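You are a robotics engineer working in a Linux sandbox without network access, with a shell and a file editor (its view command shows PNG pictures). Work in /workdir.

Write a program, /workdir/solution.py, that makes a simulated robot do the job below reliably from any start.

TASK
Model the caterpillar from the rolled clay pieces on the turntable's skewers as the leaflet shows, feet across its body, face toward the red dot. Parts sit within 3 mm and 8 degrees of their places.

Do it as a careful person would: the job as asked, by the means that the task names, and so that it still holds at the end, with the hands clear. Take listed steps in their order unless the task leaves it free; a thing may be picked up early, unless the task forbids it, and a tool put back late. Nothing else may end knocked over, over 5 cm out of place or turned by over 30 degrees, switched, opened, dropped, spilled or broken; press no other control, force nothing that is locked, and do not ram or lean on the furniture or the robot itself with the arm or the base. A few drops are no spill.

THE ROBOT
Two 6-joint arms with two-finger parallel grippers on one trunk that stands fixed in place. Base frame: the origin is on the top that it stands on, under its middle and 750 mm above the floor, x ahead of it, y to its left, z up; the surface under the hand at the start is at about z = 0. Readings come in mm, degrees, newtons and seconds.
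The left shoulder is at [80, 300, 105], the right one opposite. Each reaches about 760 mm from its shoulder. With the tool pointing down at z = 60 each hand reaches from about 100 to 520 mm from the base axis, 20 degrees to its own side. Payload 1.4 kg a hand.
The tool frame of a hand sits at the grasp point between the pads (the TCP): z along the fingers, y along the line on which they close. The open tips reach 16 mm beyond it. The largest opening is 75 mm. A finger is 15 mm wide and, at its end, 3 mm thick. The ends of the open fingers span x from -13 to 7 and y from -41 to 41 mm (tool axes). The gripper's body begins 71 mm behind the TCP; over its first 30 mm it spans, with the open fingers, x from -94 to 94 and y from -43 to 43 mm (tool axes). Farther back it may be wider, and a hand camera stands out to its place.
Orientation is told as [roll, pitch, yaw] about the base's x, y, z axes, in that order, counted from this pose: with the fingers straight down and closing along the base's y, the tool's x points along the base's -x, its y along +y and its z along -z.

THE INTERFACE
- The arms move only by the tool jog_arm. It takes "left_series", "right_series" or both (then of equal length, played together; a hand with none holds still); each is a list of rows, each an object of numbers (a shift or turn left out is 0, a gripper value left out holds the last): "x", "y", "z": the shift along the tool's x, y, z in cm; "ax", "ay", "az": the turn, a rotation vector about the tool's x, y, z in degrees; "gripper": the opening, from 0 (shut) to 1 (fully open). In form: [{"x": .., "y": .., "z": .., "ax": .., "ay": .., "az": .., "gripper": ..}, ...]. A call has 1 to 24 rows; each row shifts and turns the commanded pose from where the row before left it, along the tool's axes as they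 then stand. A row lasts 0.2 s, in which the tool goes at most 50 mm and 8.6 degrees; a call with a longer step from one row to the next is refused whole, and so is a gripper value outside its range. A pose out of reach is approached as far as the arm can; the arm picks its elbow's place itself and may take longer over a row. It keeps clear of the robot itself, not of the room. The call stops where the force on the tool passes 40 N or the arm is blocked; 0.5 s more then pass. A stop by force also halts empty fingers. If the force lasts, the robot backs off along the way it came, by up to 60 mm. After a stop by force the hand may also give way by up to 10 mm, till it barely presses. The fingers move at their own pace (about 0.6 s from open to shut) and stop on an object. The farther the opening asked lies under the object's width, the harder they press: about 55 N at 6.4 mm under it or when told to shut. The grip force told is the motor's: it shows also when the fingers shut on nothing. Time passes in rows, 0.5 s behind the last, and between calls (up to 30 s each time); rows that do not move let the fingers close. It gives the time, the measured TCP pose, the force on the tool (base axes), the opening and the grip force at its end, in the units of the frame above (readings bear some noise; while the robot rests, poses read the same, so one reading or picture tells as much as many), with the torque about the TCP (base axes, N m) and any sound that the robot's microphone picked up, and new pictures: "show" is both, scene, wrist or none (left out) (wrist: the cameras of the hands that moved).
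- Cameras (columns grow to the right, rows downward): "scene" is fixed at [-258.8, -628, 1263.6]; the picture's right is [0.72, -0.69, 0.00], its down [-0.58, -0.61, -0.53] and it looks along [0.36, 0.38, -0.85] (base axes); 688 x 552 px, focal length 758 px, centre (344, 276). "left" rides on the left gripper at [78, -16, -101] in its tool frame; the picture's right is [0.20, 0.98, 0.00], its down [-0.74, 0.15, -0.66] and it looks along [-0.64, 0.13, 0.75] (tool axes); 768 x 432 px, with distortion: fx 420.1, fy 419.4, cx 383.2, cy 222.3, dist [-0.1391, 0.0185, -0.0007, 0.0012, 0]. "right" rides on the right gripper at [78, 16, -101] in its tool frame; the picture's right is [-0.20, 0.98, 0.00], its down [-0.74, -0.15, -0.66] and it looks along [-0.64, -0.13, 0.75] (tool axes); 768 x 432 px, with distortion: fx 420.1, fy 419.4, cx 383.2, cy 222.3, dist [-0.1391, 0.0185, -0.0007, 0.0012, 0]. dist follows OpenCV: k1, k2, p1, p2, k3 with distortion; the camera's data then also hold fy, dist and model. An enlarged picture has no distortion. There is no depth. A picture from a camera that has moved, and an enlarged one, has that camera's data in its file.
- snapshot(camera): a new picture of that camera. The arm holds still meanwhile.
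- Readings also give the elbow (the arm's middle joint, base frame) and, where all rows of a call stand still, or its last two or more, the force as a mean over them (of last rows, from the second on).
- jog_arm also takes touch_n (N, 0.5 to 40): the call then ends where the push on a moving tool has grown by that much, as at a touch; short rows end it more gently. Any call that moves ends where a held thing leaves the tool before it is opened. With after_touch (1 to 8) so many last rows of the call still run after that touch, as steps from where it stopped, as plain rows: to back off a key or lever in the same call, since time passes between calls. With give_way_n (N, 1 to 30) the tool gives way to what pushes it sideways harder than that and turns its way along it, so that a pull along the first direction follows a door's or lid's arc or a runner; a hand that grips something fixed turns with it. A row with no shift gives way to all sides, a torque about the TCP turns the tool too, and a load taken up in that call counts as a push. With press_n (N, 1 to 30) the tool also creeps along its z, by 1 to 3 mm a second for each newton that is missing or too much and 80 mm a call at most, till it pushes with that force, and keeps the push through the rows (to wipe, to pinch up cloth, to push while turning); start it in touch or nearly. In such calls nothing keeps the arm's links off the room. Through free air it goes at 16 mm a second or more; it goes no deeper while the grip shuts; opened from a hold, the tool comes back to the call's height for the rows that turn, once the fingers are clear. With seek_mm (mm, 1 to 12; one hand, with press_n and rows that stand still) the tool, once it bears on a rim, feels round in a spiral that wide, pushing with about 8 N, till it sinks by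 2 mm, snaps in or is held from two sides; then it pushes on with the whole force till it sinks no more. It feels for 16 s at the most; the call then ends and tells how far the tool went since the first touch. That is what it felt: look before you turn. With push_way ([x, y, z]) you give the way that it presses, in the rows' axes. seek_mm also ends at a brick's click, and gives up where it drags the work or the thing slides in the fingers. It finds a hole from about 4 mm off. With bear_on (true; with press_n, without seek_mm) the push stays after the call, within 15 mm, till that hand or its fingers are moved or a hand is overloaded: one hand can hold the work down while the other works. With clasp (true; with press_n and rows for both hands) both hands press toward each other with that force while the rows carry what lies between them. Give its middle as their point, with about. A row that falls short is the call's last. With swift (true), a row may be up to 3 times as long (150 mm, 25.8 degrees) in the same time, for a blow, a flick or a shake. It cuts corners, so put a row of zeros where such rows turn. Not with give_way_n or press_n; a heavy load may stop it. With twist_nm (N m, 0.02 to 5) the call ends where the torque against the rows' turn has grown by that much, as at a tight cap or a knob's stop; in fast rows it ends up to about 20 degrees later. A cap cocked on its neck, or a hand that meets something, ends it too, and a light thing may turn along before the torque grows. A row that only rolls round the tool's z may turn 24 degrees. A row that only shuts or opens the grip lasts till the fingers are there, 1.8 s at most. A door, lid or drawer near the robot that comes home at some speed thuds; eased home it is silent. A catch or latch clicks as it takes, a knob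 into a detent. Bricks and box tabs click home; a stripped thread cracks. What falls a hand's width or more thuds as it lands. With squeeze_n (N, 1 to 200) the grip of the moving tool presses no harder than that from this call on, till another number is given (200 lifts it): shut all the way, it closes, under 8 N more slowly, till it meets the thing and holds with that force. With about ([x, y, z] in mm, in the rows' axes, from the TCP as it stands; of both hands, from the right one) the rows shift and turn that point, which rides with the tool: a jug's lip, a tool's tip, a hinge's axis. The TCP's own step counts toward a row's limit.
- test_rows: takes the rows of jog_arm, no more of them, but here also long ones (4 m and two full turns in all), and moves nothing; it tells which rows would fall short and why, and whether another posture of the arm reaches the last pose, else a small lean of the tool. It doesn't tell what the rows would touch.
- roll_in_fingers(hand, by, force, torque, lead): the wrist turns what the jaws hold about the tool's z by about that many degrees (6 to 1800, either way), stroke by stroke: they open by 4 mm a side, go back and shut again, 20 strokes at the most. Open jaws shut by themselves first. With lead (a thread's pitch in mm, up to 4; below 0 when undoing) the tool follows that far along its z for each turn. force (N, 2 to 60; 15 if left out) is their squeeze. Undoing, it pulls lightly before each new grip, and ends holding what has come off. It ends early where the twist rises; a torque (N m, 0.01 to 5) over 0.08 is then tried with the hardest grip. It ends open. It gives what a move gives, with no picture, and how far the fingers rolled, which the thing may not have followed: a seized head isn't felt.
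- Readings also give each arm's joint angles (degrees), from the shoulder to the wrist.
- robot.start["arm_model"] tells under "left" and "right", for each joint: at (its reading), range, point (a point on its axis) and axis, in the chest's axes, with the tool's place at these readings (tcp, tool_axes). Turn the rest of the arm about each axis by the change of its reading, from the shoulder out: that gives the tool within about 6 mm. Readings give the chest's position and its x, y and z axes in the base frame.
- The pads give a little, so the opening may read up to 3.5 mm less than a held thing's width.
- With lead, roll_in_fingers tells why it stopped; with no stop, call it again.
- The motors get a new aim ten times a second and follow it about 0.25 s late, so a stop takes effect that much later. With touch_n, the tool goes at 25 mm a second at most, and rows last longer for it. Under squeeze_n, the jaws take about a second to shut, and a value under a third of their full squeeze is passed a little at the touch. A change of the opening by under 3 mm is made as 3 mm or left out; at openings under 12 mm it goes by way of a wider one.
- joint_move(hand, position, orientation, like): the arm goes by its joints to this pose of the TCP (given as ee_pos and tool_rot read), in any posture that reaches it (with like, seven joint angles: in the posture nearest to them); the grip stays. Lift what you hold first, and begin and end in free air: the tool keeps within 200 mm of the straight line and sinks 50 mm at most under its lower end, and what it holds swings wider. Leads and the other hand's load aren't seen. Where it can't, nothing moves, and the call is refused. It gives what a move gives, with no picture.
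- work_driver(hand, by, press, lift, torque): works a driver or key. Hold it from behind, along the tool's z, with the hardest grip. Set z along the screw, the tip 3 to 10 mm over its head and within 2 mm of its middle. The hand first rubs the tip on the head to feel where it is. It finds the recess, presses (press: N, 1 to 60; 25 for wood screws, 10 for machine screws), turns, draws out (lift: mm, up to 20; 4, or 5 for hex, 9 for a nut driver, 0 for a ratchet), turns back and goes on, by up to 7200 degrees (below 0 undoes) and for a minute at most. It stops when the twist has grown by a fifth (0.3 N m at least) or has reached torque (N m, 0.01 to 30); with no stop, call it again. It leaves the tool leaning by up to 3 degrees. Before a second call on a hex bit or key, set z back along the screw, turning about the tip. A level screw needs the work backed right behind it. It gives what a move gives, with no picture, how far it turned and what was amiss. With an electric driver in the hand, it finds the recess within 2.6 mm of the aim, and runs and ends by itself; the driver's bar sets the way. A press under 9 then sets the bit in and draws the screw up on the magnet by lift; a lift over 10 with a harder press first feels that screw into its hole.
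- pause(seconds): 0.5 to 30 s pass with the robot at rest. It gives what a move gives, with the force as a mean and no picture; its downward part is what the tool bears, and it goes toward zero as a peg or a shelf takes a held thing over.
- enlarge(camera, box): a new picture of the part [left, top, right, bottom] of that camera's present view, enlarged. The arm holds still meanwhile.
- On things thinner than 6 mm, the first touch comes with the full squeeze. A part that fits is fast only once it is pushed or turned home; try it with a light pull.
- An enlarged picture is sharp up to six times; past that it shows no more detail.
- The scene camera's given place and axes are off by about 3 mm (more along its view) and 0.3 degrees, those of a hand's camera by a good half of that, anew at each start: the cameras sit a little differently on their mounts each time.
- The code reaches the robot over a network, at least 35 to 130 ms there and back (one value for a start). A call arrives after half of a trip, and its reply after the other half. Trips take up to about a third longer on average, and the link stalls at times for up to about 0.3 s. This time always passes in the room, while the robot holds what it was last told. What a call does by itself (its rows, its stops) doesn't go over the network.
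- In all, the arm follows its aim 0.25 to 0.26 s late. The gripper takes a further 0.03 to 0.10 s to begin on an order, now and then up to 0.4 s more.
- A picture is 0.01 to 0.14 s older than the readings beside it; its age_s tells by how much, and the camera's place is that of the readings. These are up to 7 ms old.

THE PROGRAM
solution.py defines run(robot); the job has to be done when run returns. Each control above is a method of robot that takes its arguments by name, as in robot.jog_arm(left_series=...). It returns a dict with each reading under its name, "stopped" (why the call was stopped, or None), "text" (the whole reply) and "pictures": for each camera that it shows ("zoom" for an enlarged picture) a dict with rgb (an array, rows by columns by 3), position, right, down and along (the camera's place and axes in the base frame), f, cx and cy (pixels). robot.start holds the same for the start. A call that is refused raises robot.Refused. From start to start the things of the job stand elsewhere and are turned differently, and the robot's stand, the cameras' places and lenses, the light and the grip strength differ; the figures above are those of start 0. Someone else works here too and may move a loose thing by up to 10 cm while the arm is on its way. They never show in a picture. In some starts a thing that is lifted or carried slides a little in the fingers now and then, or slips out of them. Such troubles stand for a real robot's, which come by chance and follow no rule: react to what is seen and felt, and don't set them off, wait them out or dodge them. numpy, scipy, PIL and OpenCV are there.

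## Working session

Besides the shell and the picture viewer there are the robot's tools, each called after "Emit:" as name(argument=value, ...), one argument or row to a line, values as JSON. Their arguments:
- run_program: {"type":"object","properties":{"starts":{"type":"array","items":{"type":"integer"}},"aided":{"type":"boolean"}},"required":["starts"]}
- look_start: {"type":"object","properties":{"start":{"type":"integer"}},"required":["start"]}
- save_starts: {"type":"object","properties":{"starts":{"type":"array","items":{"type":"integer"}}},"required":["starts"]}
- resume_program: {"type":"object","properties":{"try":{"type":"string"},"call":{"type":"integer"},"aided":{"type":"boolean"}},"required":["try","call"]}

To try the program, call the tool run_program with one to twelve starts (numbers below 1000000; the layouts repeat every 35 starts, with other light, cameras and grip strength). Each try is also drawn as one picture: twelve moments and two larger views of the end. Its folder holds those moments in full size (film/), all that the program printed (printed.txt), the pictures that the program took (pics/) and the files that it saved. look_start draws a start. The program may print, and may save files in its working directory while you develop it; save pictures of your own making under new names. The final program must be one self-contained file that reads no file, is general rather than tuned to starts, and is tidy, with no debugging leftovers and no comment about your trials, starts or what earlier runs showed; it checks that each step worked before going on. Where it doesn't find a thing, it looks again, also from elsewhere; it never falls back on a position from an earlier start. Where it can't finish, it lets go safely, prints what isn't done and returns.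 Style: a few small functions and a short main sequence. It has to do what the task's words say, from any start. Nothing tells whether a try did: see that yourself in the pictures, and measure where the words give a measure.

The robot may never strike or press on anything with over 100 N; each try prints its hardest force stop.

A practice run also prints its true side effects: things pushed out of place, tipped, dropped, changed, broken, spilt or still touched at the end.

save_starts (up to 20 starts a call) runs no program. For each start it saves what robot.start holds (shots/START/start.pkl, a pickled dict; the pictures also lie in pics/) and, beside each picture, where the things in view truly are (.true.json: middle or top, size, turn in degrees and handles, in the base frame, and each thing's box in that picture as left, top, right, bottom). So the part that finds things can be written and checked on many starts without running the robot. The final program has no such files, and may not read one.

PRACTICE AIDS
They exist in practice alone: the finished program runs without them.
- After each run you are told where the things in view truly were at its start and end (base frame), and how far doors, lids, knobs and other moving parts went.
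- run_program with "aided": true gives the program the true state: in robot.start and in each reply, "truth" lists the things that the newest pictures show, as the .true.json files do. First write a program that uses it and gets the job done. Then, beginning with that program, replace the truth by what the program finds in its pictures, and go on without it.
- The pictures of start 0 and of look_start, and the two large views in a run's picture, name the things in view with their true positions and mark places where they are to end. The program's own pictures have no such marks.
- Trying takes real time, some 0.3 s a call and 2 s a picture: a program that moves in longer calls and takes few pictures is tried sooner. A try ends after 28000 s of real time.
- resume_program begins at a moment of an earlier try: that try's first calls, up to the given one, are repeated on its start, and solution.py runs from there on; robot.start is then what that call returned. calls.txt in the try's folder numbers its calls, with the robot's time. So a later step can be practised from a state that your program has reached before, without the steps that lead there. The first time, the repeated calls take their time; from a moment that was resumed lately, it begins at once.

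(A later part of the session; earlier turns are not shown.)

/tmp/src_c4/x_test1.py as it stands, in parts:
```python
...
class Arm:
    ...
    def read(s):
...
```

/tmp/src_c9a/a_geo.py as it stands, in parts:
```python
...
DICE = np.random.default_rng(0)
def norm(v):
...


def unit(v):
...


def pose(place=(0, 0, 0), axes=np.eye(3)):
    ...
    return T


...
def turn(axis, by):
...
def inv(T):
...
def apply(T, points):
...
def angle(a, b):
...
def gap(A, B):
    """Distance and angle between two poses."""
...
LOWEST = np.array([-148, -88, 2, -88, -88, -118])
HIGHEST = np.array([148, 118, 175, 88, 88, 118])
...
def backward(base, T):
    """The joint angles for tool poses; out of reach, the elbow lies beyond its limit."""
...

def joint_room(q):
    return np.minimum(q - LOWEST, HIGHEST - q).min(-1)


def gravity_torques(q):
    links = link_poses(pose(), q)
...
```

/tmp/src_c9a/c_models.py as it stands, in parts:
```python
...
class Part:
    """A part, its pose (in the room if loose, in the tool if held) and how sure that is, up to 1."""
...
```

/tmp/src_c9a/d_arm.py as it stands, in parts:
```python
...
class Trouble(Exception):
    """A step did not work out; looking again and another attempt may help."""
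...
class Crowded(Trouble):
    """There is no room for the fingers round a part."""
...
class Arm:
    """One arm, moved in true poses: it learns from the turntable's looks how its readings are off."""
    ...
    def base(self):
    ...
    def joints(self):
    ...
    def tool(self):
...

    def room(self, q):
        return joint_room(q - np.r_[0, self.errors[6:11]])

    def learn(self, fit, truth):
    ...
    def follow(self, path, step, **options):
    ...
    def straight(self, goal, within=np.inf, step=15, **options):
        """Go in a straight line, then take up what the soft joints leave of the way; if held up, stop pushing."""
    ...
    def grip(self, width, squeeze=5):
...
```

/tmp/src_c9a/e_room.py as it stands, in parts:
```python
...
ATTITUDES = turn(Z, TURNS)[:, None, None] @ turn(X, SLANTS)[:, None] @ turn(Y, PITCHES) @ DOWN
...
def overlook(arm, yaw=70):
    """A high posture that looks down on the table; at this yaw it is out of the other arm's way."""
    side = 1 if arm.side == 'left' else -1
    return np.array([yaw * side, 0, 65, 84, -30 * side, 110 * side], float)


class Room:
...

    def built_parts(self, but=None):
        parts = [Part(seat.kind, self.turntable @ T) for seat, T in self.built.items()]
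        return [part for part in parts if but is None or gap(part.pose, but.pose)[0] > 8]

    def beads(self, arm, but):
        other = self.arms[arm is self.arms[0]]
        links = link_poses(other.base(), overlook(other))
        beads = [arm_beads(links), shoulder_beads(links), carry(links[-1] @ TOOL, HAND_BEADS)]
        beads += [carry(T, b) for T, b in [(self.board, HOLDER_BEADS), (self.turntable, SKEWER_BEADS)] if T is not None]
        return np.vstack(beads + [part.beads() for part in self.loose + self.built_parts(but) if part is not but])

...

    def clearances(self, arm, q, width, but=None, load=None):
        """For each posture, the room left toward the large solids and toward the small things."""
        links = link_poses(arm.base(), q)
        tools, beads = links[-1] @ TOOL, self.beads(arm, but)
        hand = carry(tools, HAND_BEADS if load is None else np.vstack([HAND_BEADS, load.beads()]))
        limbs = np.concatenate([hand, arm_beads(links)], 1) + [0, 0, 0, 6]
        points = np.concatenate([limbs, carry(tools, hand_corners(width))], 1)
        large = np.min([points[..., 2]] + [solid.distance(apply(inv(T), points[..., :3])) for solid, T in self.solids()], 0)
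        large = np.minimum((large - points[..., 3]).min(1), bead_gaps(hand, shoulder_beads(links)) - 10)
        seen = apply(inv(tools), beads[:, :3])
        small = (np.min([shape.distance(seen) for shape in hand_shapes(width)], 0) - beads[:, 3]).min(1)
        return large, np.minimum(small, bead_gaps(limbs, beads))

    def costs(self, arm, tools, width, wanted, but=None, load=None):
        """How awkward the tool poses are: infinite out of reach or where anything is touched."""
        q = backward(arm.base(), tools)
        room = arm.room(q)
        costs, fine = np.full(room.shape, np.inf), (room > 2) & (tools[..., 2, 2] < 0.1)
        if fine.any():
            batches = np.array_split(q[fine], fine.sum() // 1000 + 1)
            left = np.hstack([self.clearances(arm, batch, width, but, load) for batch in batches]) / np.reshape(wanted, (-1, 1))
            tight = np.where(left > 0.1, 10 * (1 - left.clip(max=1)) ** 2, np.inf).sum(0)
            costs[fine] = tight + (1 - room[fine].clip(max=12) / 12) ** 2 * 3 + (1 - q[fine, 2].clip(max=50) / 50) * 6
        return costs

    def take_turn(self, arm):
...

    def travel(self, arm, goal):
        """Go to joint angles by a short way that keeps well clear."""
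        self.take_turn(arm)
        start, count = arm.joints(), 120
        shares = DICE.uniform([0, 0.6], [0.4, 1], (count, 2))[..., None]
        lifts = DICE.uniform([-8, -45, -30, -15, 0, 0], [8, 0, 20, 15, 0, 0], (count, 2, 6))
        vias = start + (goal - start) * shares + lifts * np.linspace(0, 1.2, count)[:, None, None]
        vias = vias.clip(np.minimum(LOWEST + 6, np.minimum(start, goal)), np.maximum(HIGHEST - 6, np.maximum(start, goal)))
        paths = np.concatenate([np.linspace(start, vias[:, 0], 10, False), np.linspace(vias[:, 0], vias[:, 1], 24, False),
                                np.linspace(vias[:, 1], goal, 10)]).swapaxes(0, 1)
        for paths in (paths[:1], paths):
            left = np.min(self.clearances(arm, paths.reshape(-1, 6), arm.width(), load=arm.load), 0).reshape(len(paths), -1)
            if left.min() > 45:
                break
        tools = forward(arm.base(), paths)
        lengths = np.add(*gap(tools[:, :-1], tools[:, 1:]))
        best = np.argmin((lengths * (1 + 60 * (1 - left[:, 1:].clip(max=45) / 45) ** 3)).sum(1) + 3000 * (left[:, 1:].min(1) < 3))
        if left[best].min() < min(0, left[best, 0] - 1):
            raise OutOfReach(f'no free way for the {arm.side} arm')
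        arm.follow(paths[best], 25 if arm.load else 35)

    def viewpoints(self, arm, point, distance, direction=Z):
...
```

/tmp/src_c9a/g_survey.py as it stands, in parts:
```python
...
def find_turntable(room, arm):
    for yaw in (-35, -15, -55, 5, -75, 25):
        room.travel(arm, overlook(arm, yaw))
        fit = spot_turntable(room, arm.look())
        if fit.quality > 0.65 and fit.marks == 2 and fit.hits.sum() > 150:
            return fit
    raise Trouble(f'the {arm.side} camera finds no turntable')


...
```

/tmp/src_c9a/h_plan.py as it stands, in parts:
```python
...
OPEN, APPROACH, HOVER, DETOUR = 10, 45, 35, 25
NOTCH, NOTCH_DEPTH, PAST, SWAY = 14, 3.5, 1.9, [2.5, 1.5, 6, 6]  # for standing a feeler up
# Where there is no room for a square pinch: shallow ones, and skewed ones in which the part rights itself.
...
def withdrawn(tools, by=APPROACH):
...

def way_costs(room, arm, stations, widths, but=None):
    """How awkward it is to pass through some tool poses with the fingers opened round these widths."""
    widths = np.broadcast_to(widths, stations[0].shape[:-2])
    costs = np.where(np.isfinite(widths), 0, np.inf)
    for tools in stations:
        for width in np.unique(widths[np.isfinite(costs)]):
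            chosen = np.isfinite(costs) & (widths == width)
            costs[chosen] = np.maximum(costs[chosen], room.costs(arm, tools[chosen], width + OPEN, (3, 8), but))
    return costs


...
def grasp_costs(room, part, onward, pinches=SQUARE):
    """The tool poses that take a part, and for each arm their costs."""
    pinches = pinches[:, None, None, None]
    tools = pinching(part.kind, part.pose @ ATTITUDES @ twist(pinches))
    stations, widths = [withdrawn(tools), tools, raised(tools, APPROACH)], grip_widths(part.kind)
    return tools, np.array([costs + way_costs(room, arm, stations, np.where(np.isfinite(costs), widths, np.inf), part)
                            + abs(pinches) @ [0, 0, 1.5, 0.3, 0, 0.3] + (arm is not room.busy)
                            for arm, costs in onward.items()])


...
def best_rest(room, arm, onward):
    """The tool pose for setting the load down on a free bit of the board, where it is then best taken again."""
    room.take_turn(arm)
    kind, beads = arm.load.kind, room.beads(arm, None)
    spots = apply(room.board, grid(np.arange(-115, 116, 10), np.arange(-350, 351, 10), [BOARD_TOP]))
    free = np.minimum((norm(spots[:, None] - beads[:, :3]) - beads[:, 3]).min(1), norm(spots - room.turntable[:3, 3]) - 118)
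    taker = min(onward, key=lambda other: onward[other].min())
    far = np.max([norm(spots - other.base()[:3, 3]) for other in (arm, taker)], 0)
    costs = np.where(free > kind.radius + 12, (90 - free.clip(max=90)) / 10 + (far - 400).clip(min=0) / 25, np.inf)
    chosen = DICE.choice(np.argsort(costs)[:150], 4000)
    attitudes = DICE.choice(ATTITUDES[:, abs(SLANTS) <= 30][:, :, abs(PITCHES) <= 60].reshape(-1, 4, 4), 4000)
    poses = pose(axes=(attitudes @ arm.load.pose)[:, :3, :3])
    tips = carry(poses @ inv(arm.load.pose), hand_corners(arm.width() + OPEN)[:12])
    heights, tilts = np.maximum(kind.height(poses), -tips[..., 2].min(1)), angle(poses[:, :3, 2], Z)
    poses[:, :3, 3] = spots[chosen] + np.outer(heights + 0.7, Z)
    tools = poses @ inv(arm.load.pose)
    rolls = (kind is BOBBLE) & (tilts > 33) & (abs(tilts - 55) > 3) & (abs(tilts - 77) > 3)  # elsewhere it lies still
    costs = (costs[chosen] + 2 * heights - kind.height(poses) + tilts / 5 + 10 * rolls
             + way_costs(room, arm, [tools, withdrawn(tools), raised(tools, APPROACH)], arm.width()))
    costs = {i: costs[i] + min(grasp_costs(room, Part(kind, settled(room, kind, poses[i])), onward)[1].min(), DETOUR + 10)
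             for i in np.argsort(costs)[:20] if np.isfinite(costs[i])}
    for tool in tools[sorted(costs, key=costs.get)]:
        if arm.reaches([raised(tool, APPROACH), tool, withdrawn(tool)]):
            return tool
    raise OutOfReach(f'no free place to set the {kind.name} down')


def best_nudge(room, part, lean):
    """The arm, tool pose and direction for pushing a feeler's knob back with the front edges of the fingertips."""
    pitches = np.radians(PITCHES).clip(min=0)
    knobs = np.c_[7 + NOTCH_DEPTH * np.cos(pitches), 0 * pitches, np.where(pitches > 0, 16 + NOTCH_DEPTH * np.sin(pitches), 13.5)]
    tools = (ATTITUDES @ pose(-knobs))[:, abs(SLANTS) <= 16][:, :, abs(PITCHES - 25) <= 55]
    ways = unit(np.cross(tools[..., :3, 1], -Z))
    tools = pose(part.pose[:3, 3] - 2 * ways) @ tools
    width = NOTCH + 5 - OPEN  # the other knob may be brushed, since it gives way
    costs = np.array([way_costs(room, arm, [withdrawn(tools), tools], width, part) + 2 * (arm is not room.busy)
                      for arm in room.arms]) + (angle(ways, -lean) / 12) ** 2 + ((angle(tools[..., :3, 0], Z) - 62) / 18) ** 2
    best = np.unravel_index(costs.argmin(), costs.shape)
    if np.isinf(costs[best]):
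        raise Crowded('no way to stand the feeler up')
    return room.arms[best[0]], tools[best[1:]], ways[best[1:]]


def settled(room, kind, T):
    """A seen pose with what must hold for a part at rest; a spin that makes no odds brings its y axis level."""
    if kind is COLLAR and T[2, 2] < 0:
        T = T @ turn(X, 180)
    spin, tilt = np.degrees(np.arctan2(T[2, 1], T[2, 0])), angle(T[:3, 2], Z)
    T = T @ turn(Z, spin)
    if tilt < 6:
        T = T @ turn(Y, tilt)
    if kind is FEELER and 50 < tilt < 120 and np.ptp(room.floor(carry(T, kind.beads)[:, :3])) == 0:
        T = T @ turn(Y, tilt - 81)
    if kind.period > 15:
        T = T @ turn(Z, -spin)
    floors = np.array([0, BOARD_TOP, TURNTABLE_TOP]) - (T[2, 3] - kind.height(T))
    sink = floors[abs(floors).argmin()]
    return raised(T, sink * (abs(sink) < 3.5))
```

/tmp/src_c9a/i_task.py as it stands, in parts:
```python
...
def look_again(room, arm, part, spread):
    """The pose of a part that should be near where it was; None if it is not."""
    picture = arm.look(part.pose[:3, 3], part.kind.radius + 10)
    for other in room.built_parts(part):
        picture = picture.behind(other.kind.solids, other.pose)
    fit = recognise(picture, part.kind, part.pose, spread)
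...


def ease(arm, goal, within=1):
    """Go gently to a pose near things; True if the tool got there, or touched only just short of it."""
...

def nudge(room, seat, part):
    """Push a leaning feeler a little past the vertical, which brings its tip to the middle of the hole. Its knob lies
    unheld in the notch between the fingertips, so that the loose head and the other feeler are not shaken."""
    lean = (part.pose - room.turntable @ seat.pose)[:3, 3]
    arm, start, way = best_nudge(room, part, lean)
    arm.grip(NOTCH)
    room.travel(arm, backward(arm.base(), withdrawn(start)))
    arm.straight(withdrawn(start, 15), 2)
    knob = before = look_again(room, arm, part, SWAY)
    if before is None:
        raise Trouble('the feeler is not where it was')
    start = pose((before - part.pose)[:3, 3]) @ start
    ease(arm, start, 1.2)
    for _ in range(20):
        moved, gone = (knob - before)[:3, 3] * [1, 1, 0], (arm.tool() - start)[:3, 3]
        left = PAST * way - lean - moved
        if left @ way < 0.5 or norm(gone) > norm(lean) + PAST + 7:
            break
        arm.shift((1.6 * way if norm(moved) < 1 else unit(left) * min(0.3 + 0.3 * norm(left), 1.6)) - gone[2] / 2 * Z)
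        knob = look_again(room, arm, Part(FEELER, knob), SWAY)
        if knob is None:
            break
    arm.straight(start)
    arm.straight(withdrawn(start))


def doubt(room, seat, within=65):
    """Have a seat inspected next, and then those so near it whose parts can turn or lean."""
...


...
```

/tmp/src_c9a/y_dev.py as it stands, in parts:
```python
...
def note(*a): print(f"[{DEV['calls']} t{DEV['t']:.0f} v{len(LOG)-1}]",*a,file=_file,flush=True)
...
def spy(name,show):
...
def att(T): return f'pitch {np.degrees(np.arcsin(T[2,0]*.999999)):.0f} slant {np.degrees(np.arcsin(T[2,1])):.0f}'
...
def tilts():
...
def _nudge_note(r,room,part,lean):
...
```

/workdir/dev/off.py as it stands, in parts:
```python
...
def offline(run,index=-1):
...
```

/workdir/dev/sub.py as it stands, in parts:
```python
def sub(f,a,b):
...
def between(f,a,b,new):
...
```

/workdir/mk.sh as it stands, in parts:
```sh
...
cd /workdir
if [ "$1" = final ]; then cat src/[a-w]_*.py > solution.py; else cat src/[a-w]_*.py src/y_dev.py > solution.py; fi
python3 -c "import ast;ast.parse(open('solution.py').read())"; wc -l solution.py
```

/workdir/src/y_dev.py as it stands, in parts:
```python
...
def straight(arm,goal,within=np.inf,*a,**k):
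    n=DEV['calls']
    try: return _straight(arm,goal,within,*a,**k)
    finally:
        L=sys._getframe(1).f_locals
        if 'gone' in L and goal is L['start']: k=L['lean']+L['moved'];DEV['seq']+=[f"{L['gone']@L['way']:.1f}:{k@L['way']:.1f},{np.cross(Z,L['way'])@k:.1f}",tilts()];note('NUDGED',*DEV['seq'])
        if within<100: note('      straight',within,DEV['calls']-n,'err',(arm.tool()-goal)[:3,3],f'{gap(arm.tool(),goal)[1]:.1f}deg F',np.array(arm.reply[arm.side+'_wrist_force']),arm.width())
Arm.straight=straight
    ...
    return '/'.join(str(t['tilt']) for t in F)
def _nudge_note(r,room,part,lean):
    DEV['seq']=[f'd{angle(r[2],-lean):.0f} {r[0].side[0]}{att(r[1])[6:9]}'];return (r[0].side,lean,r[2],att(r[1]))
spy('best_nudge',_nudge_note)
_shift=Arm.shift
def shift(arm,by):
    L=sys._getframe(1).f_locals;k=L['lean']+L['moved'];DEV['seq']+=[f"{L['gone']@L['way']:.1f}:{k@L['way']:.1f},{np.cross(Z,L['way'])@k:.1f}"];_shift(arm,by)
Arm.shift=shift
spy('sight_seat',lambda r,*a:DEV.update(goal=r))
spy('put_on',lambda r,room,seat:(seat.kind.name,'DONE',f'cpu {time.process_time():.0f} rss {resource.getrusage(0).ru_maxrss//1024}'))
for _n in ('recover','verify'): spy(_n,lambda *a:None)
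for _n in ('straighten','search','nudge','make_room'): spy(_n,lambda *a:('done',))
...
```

```bash
cd /workdir; cat > /tmp/e1.py <<'EOF'
exec(open('/workdir/dev/sub.py').read())
# things to be left out are given as a list
sub('e_room.py',"def built_parts(self, but=None):","def built_parts(self, but=()):")
sub('e_room.py',"if but is None or gap(part.pose, but.pose)[0] > 8]","if all(gap(part.pose, other.pose)[0] > 8 for other in but)]")
sub('e_room.py',"def beads(self, arm, but):","def beads(self, arm, but=()):")
sub('e_room.py',"if part is not but])","if part not in but])")
sub('e_room.py',"q, width, but=None, load","q, width, but=(), load")
sub('e_room.py',"wanted, but=None, load","wanted, but=(), load")
sub('h_plan.py',"widths, but=None):","widths, but=()):")
sub('h_plan.py',"np.inf), part)\n","np.inf), [part])\n")
sub('h_plan.py',"room.beads(arm, None)","room.beads(arm)")
sub('i_task.py',"room.built_parts(part):","room.built_parts([part]):")
sub('h_plan.py',"NOTCH, NOTCH_DEPTH, PAST, SWAY = 14, 3.5, 1.9, [2.5, 1.5, 6, 6]","WIDE, PAST, SWAY = 64, 1.4, [2.5, 1.5, 6, 6]")
between('h_plan.py','def best_nudge','def settled','''def best_nudge(room, part, lean):
    """The arm, tool pose and direction for pushing a feeler's knob back with one pad, across the head or along it."""
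    ways = np.vstack([room.turntable[:3, :2].T, -room.turntable[:3, :2].T])
    way, knob = ways[(ways @ lean).argmin()], part.pose[:3, 3]
    behind = [p for p in room.built_parts() if p.kind is FEELER and (knob - p.pose[:3, 3]) @ way > 15]
    spare = min([2.5] + [(knob - p.pose[:3, 3]) @ way / 2 - 10.2 for p in behind])  # the finger wedges in between the knobs
    tools = pose(knob - spare * way, room.turntable[:3, :3]) @ ATTITUDES.reshape(-1, 4, 4)
    facing = tools[:, :3, 1] @ way
    tools = (tools @ pose(np.outer(np.sign(facing) * (WIDE / 2 - 8.4), Y) - 10.5 * Z))[abs(facing) > 0.8]
    stations = [withdrawn(tools), tools, pose(8 * way) @ tools]
    costs = np.array([way_costs(room, arm, stations, WIDE - OPEN, [part] + behind) + 2 * (arm is not room.busy)
                      for arm in room.arms]) + 40 * (1 - abs(tools[:, :3, 1] @ way)) + (angle(tools[:, :3, 2], -Z) / 60) ** 2
    arm, best = np.unravel_index(costs.argmin(), costs.shape)
    if np.isinf(costs[arm, best]):
        raise Crowded('no way to stand the feeler up')
    return room.arms[arm], tools[best], way


''')
between('i_task.py','def nudge','def doubt','''def nudge(room, seat, part):
    """Push a leaning feeler a little past the vertical, which brings its tip to the middle of the hole. It is not
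    gripped, so that the loose head and the other feeler are not shaken."""
    lean = (part.pose - room.turntable @ seat.pose)[:3, 3]
    arm, start, way = best_nudge(room, part, lean)
    arm.grip(WIDE)
    room.travel(arm, backward(arm.base(), withdrawn(start)))
    arm.straight(withdrawn(start, 12), 1)
    knob = before = look_again(room, arm, part, SWAY)
    if before is None:
        raise Trouble('the feeler is not where it was')
    start = pose((before - part.pose)[:3, 3]) @ start
    ease(arm, start, 1.5)
    for _ in range(20):
        knob = look_again(room, arm, Part(FEELER, knob), SWAY)
        left = 0 if knob is None else PAST - (lean + (knob - before)[:3, 3]) @ way
        if left <= 0 or gap(arm.tool(), start)[0] > norm(lean) + 8:
            break
        arm.shift(min(0.5 + 0.3 * left, 1.8) * way)
    arm.straight(pose(-3 * way) @ arm.tool(), 1.5)
    arm.straight(withdrawn(arm.tool()))


''')
between('y_dev.py','def _nudge_note',"spy('sight_seat'",'''def _nudge_note(r,room,part,lean):
    w=r[2]@room.turntable[:3,:3];DEV['seq']=['xy'[abs(w).argmax()]+'-+'[int(w.sum()>0)],r[0].side[0]+att(r[1]).replace('pitch ','').replace(' slant ','/')];return (r[0].side,lean,r[2],att(r[1]))
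spy('best_nudge',_nudge_note)
def _step(L):
    if L['knob'] is None: return ['lost']
    k=L['lean']+(L['knob']-L['before'])[:3,3];return [f"{(L['arm'].tool()-L['start'])[:3,3]@L['way']:.1f}:{k@L['way']:.1f},{np.cross(Z,L['way'])@k:.1f}"]
_shift=Arm.shift
def shift(arm,by): DEV['seq']+=_step(sys._getframe(1).f_locals);_shift(arm,by)
Arm.shift=shift
''')
between('y_dev.py',"        L=sys._getframe(1).f_locals\n","        if within<100","")
sub('y_dev.py',"    n=DEV['calls']\n","    n=DEV['calls'];L=sys._getframe(1).f_locals\n    if 'left' in L and 'way' in L and within==1.5: DEV['seq']+=_step(L)+[tilts()];note('NUDGED',*DEV['seq'])\n")
# joint margins and the turntable test
sub('g_survey.py',"fit.marks == 2 and fit.hits.sum() > 150","fit.hits.sum() > 150 and fit.hits[fit.numbers == 1].sum() > 7")
sub('d_arm.py',"""    def room(self, q):
        return joint_room(q - np.r_[0, self.errors[6:11]])
""","""    def limits(self, margin=0):
        zeros = np.r_[0, self.errors[6:11]]
        return LOWEST + zeros + margin, HIGHEST + zeros - margin

    def room(self, q):
        lowest, highest = self.limits()
        return np.minimum(q - lowest, highest - q).min(-1)
""")
sub('a_geo.py',"""def joint_room(q):
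    return np.minimum(q - LOWEST, HIGHEST - q).min(-1)


""","")
sub('e_room.py',"np.array([yaw * side, 0, 65, 84, -30 * side, 110 * side], float)","np.clip([yaw * side, 0, 65, 84, -30 * side, 110 * side], *arm.limits(4))")
between('e_room.py','    def travel(','        paths = np.concatenate','''    def way(self, arm, goal):
        """A short way to joint angles that keeps well clear, also of the joints' ends."""
        start, count = arm.joints(), 120
        shares = DICE.uniform([0.1, 0.6], [0.4, 0.9], (count, 2))[..., None]
        lifts = DICE.uniform([-8, -45, -30, -15, 0, 0], [8, 0, 20, 15, 0, 0], (count, 2, 6))
        vias = start + (goal - start) * shares + lifts * np.linspace(0, 1.2, count)[:, None, None]
        vias = vias.clip(*arm.limits(min(2 + abs(goal - start).max() / 12, 8)))
''')
sub('e_room.py',"""        arm.follow(paths[best], 25 if arm.load else 35)
""","""        return paths[best]

    def travel(self, arm, goal):
        self.take_turn(arm)
        with suppress(OutOfReach):
            return arm.follow(self.way(arm, goal), 25 if arm.load else 35)
        arm.follow(self.way(arm, goal), 20)
""")
EOF
python3 /tmp/e1.py; ./mk.sh; grep -n joint_room src/*.py dev/*.py | head -3
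cat > /tmp/z_off.py <<'EOF'
exec(open('/workdir/dev/off.py').read())
for run in ['020_start7','020_start37','033_start84','033_start79','033_start96','019_start12']:
    room=offline(run);room.built={s:s.pose for s in SEATS};room.busy=room.arms[1]
    print(run,room.turntable[:2,3])
    for s in (13,14):
      for nb in (3,):
        seat,other=SEATS[s],SEATS[27-s];inw=unit((other.pose-seat.pose)[:3,3]);out=[]
        room.built[other]=pose(-nb*inw)@other.pose
        for a in range(0,360,90):
            lean=room.turntable[:3,:3]@apply(turn(Z,a),inw)*(3.2 if a==0 else 4)
            part=Part(FEELER,pose(lean)@room.turntable@seat.pose);room.built[seat]=inv(room.turntable)@part.pose
            try: best_nudge(room,part,lean);out+=[' '.join(DEV['seq'])]
            except Crowded: out+=['none']
        print(s,nb,' | '.join(out))
EOF
python3 /tmp/z_off.py
```

```text
1702 solution.py
020_start7 [367.2 -55.5]
13 3 x- r-40/0 | y- r-30/-8 | x+ r-40/0 | y+ r-30/-8
14 3 x+ r-40/0 | y+ r-40/0 | x- r-40/0 | y- r-40/0
020_start37 [ 317.8 -100.3]
13 3 x- r-40/0 | y- r-20/-8 | x+ r-40/0 | y+ r-30/0
14 3 x+ r-30/0 | y+ r-40/0 | x- r-40/0 | y- r-40/0
033_start84 [ 383.6 -243. ]
13 3 x- r-30/0 | y- r-19/-16 | x+ r-30/0 | y+ r-40/-8
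14 3 x+ r-30/0 | y+ r19/16 | x- r-30/0 | y- r19/16
033_start79 [350.  -81.2]
13 3 x- r-40/0 | y- r-30/8 | x+ r-40/0 | y+ r-30/8
14 3 x+ r-30/0 | y+ r-40/0 | x- r-40/0 | y- r-40/0
033_start96 [ 371.8 -164.9]
13 3 x- r-40/0 | y- r-30/-8 | x+ r-30/0 | y+ r-30/-8
14 3 x+ r-30/0 | y+ r30/8 | x- r-30/0 | y- r30/8
019_start12 [356.3  69. ]
13 3 x- r-70/0 | y- r-29/-16 | x+ r-60/0 | y+ r-40/-8
14 3 x+ r-50/0 | y+ r-60/0 | x- r-60/0 | y- r-60/0
```

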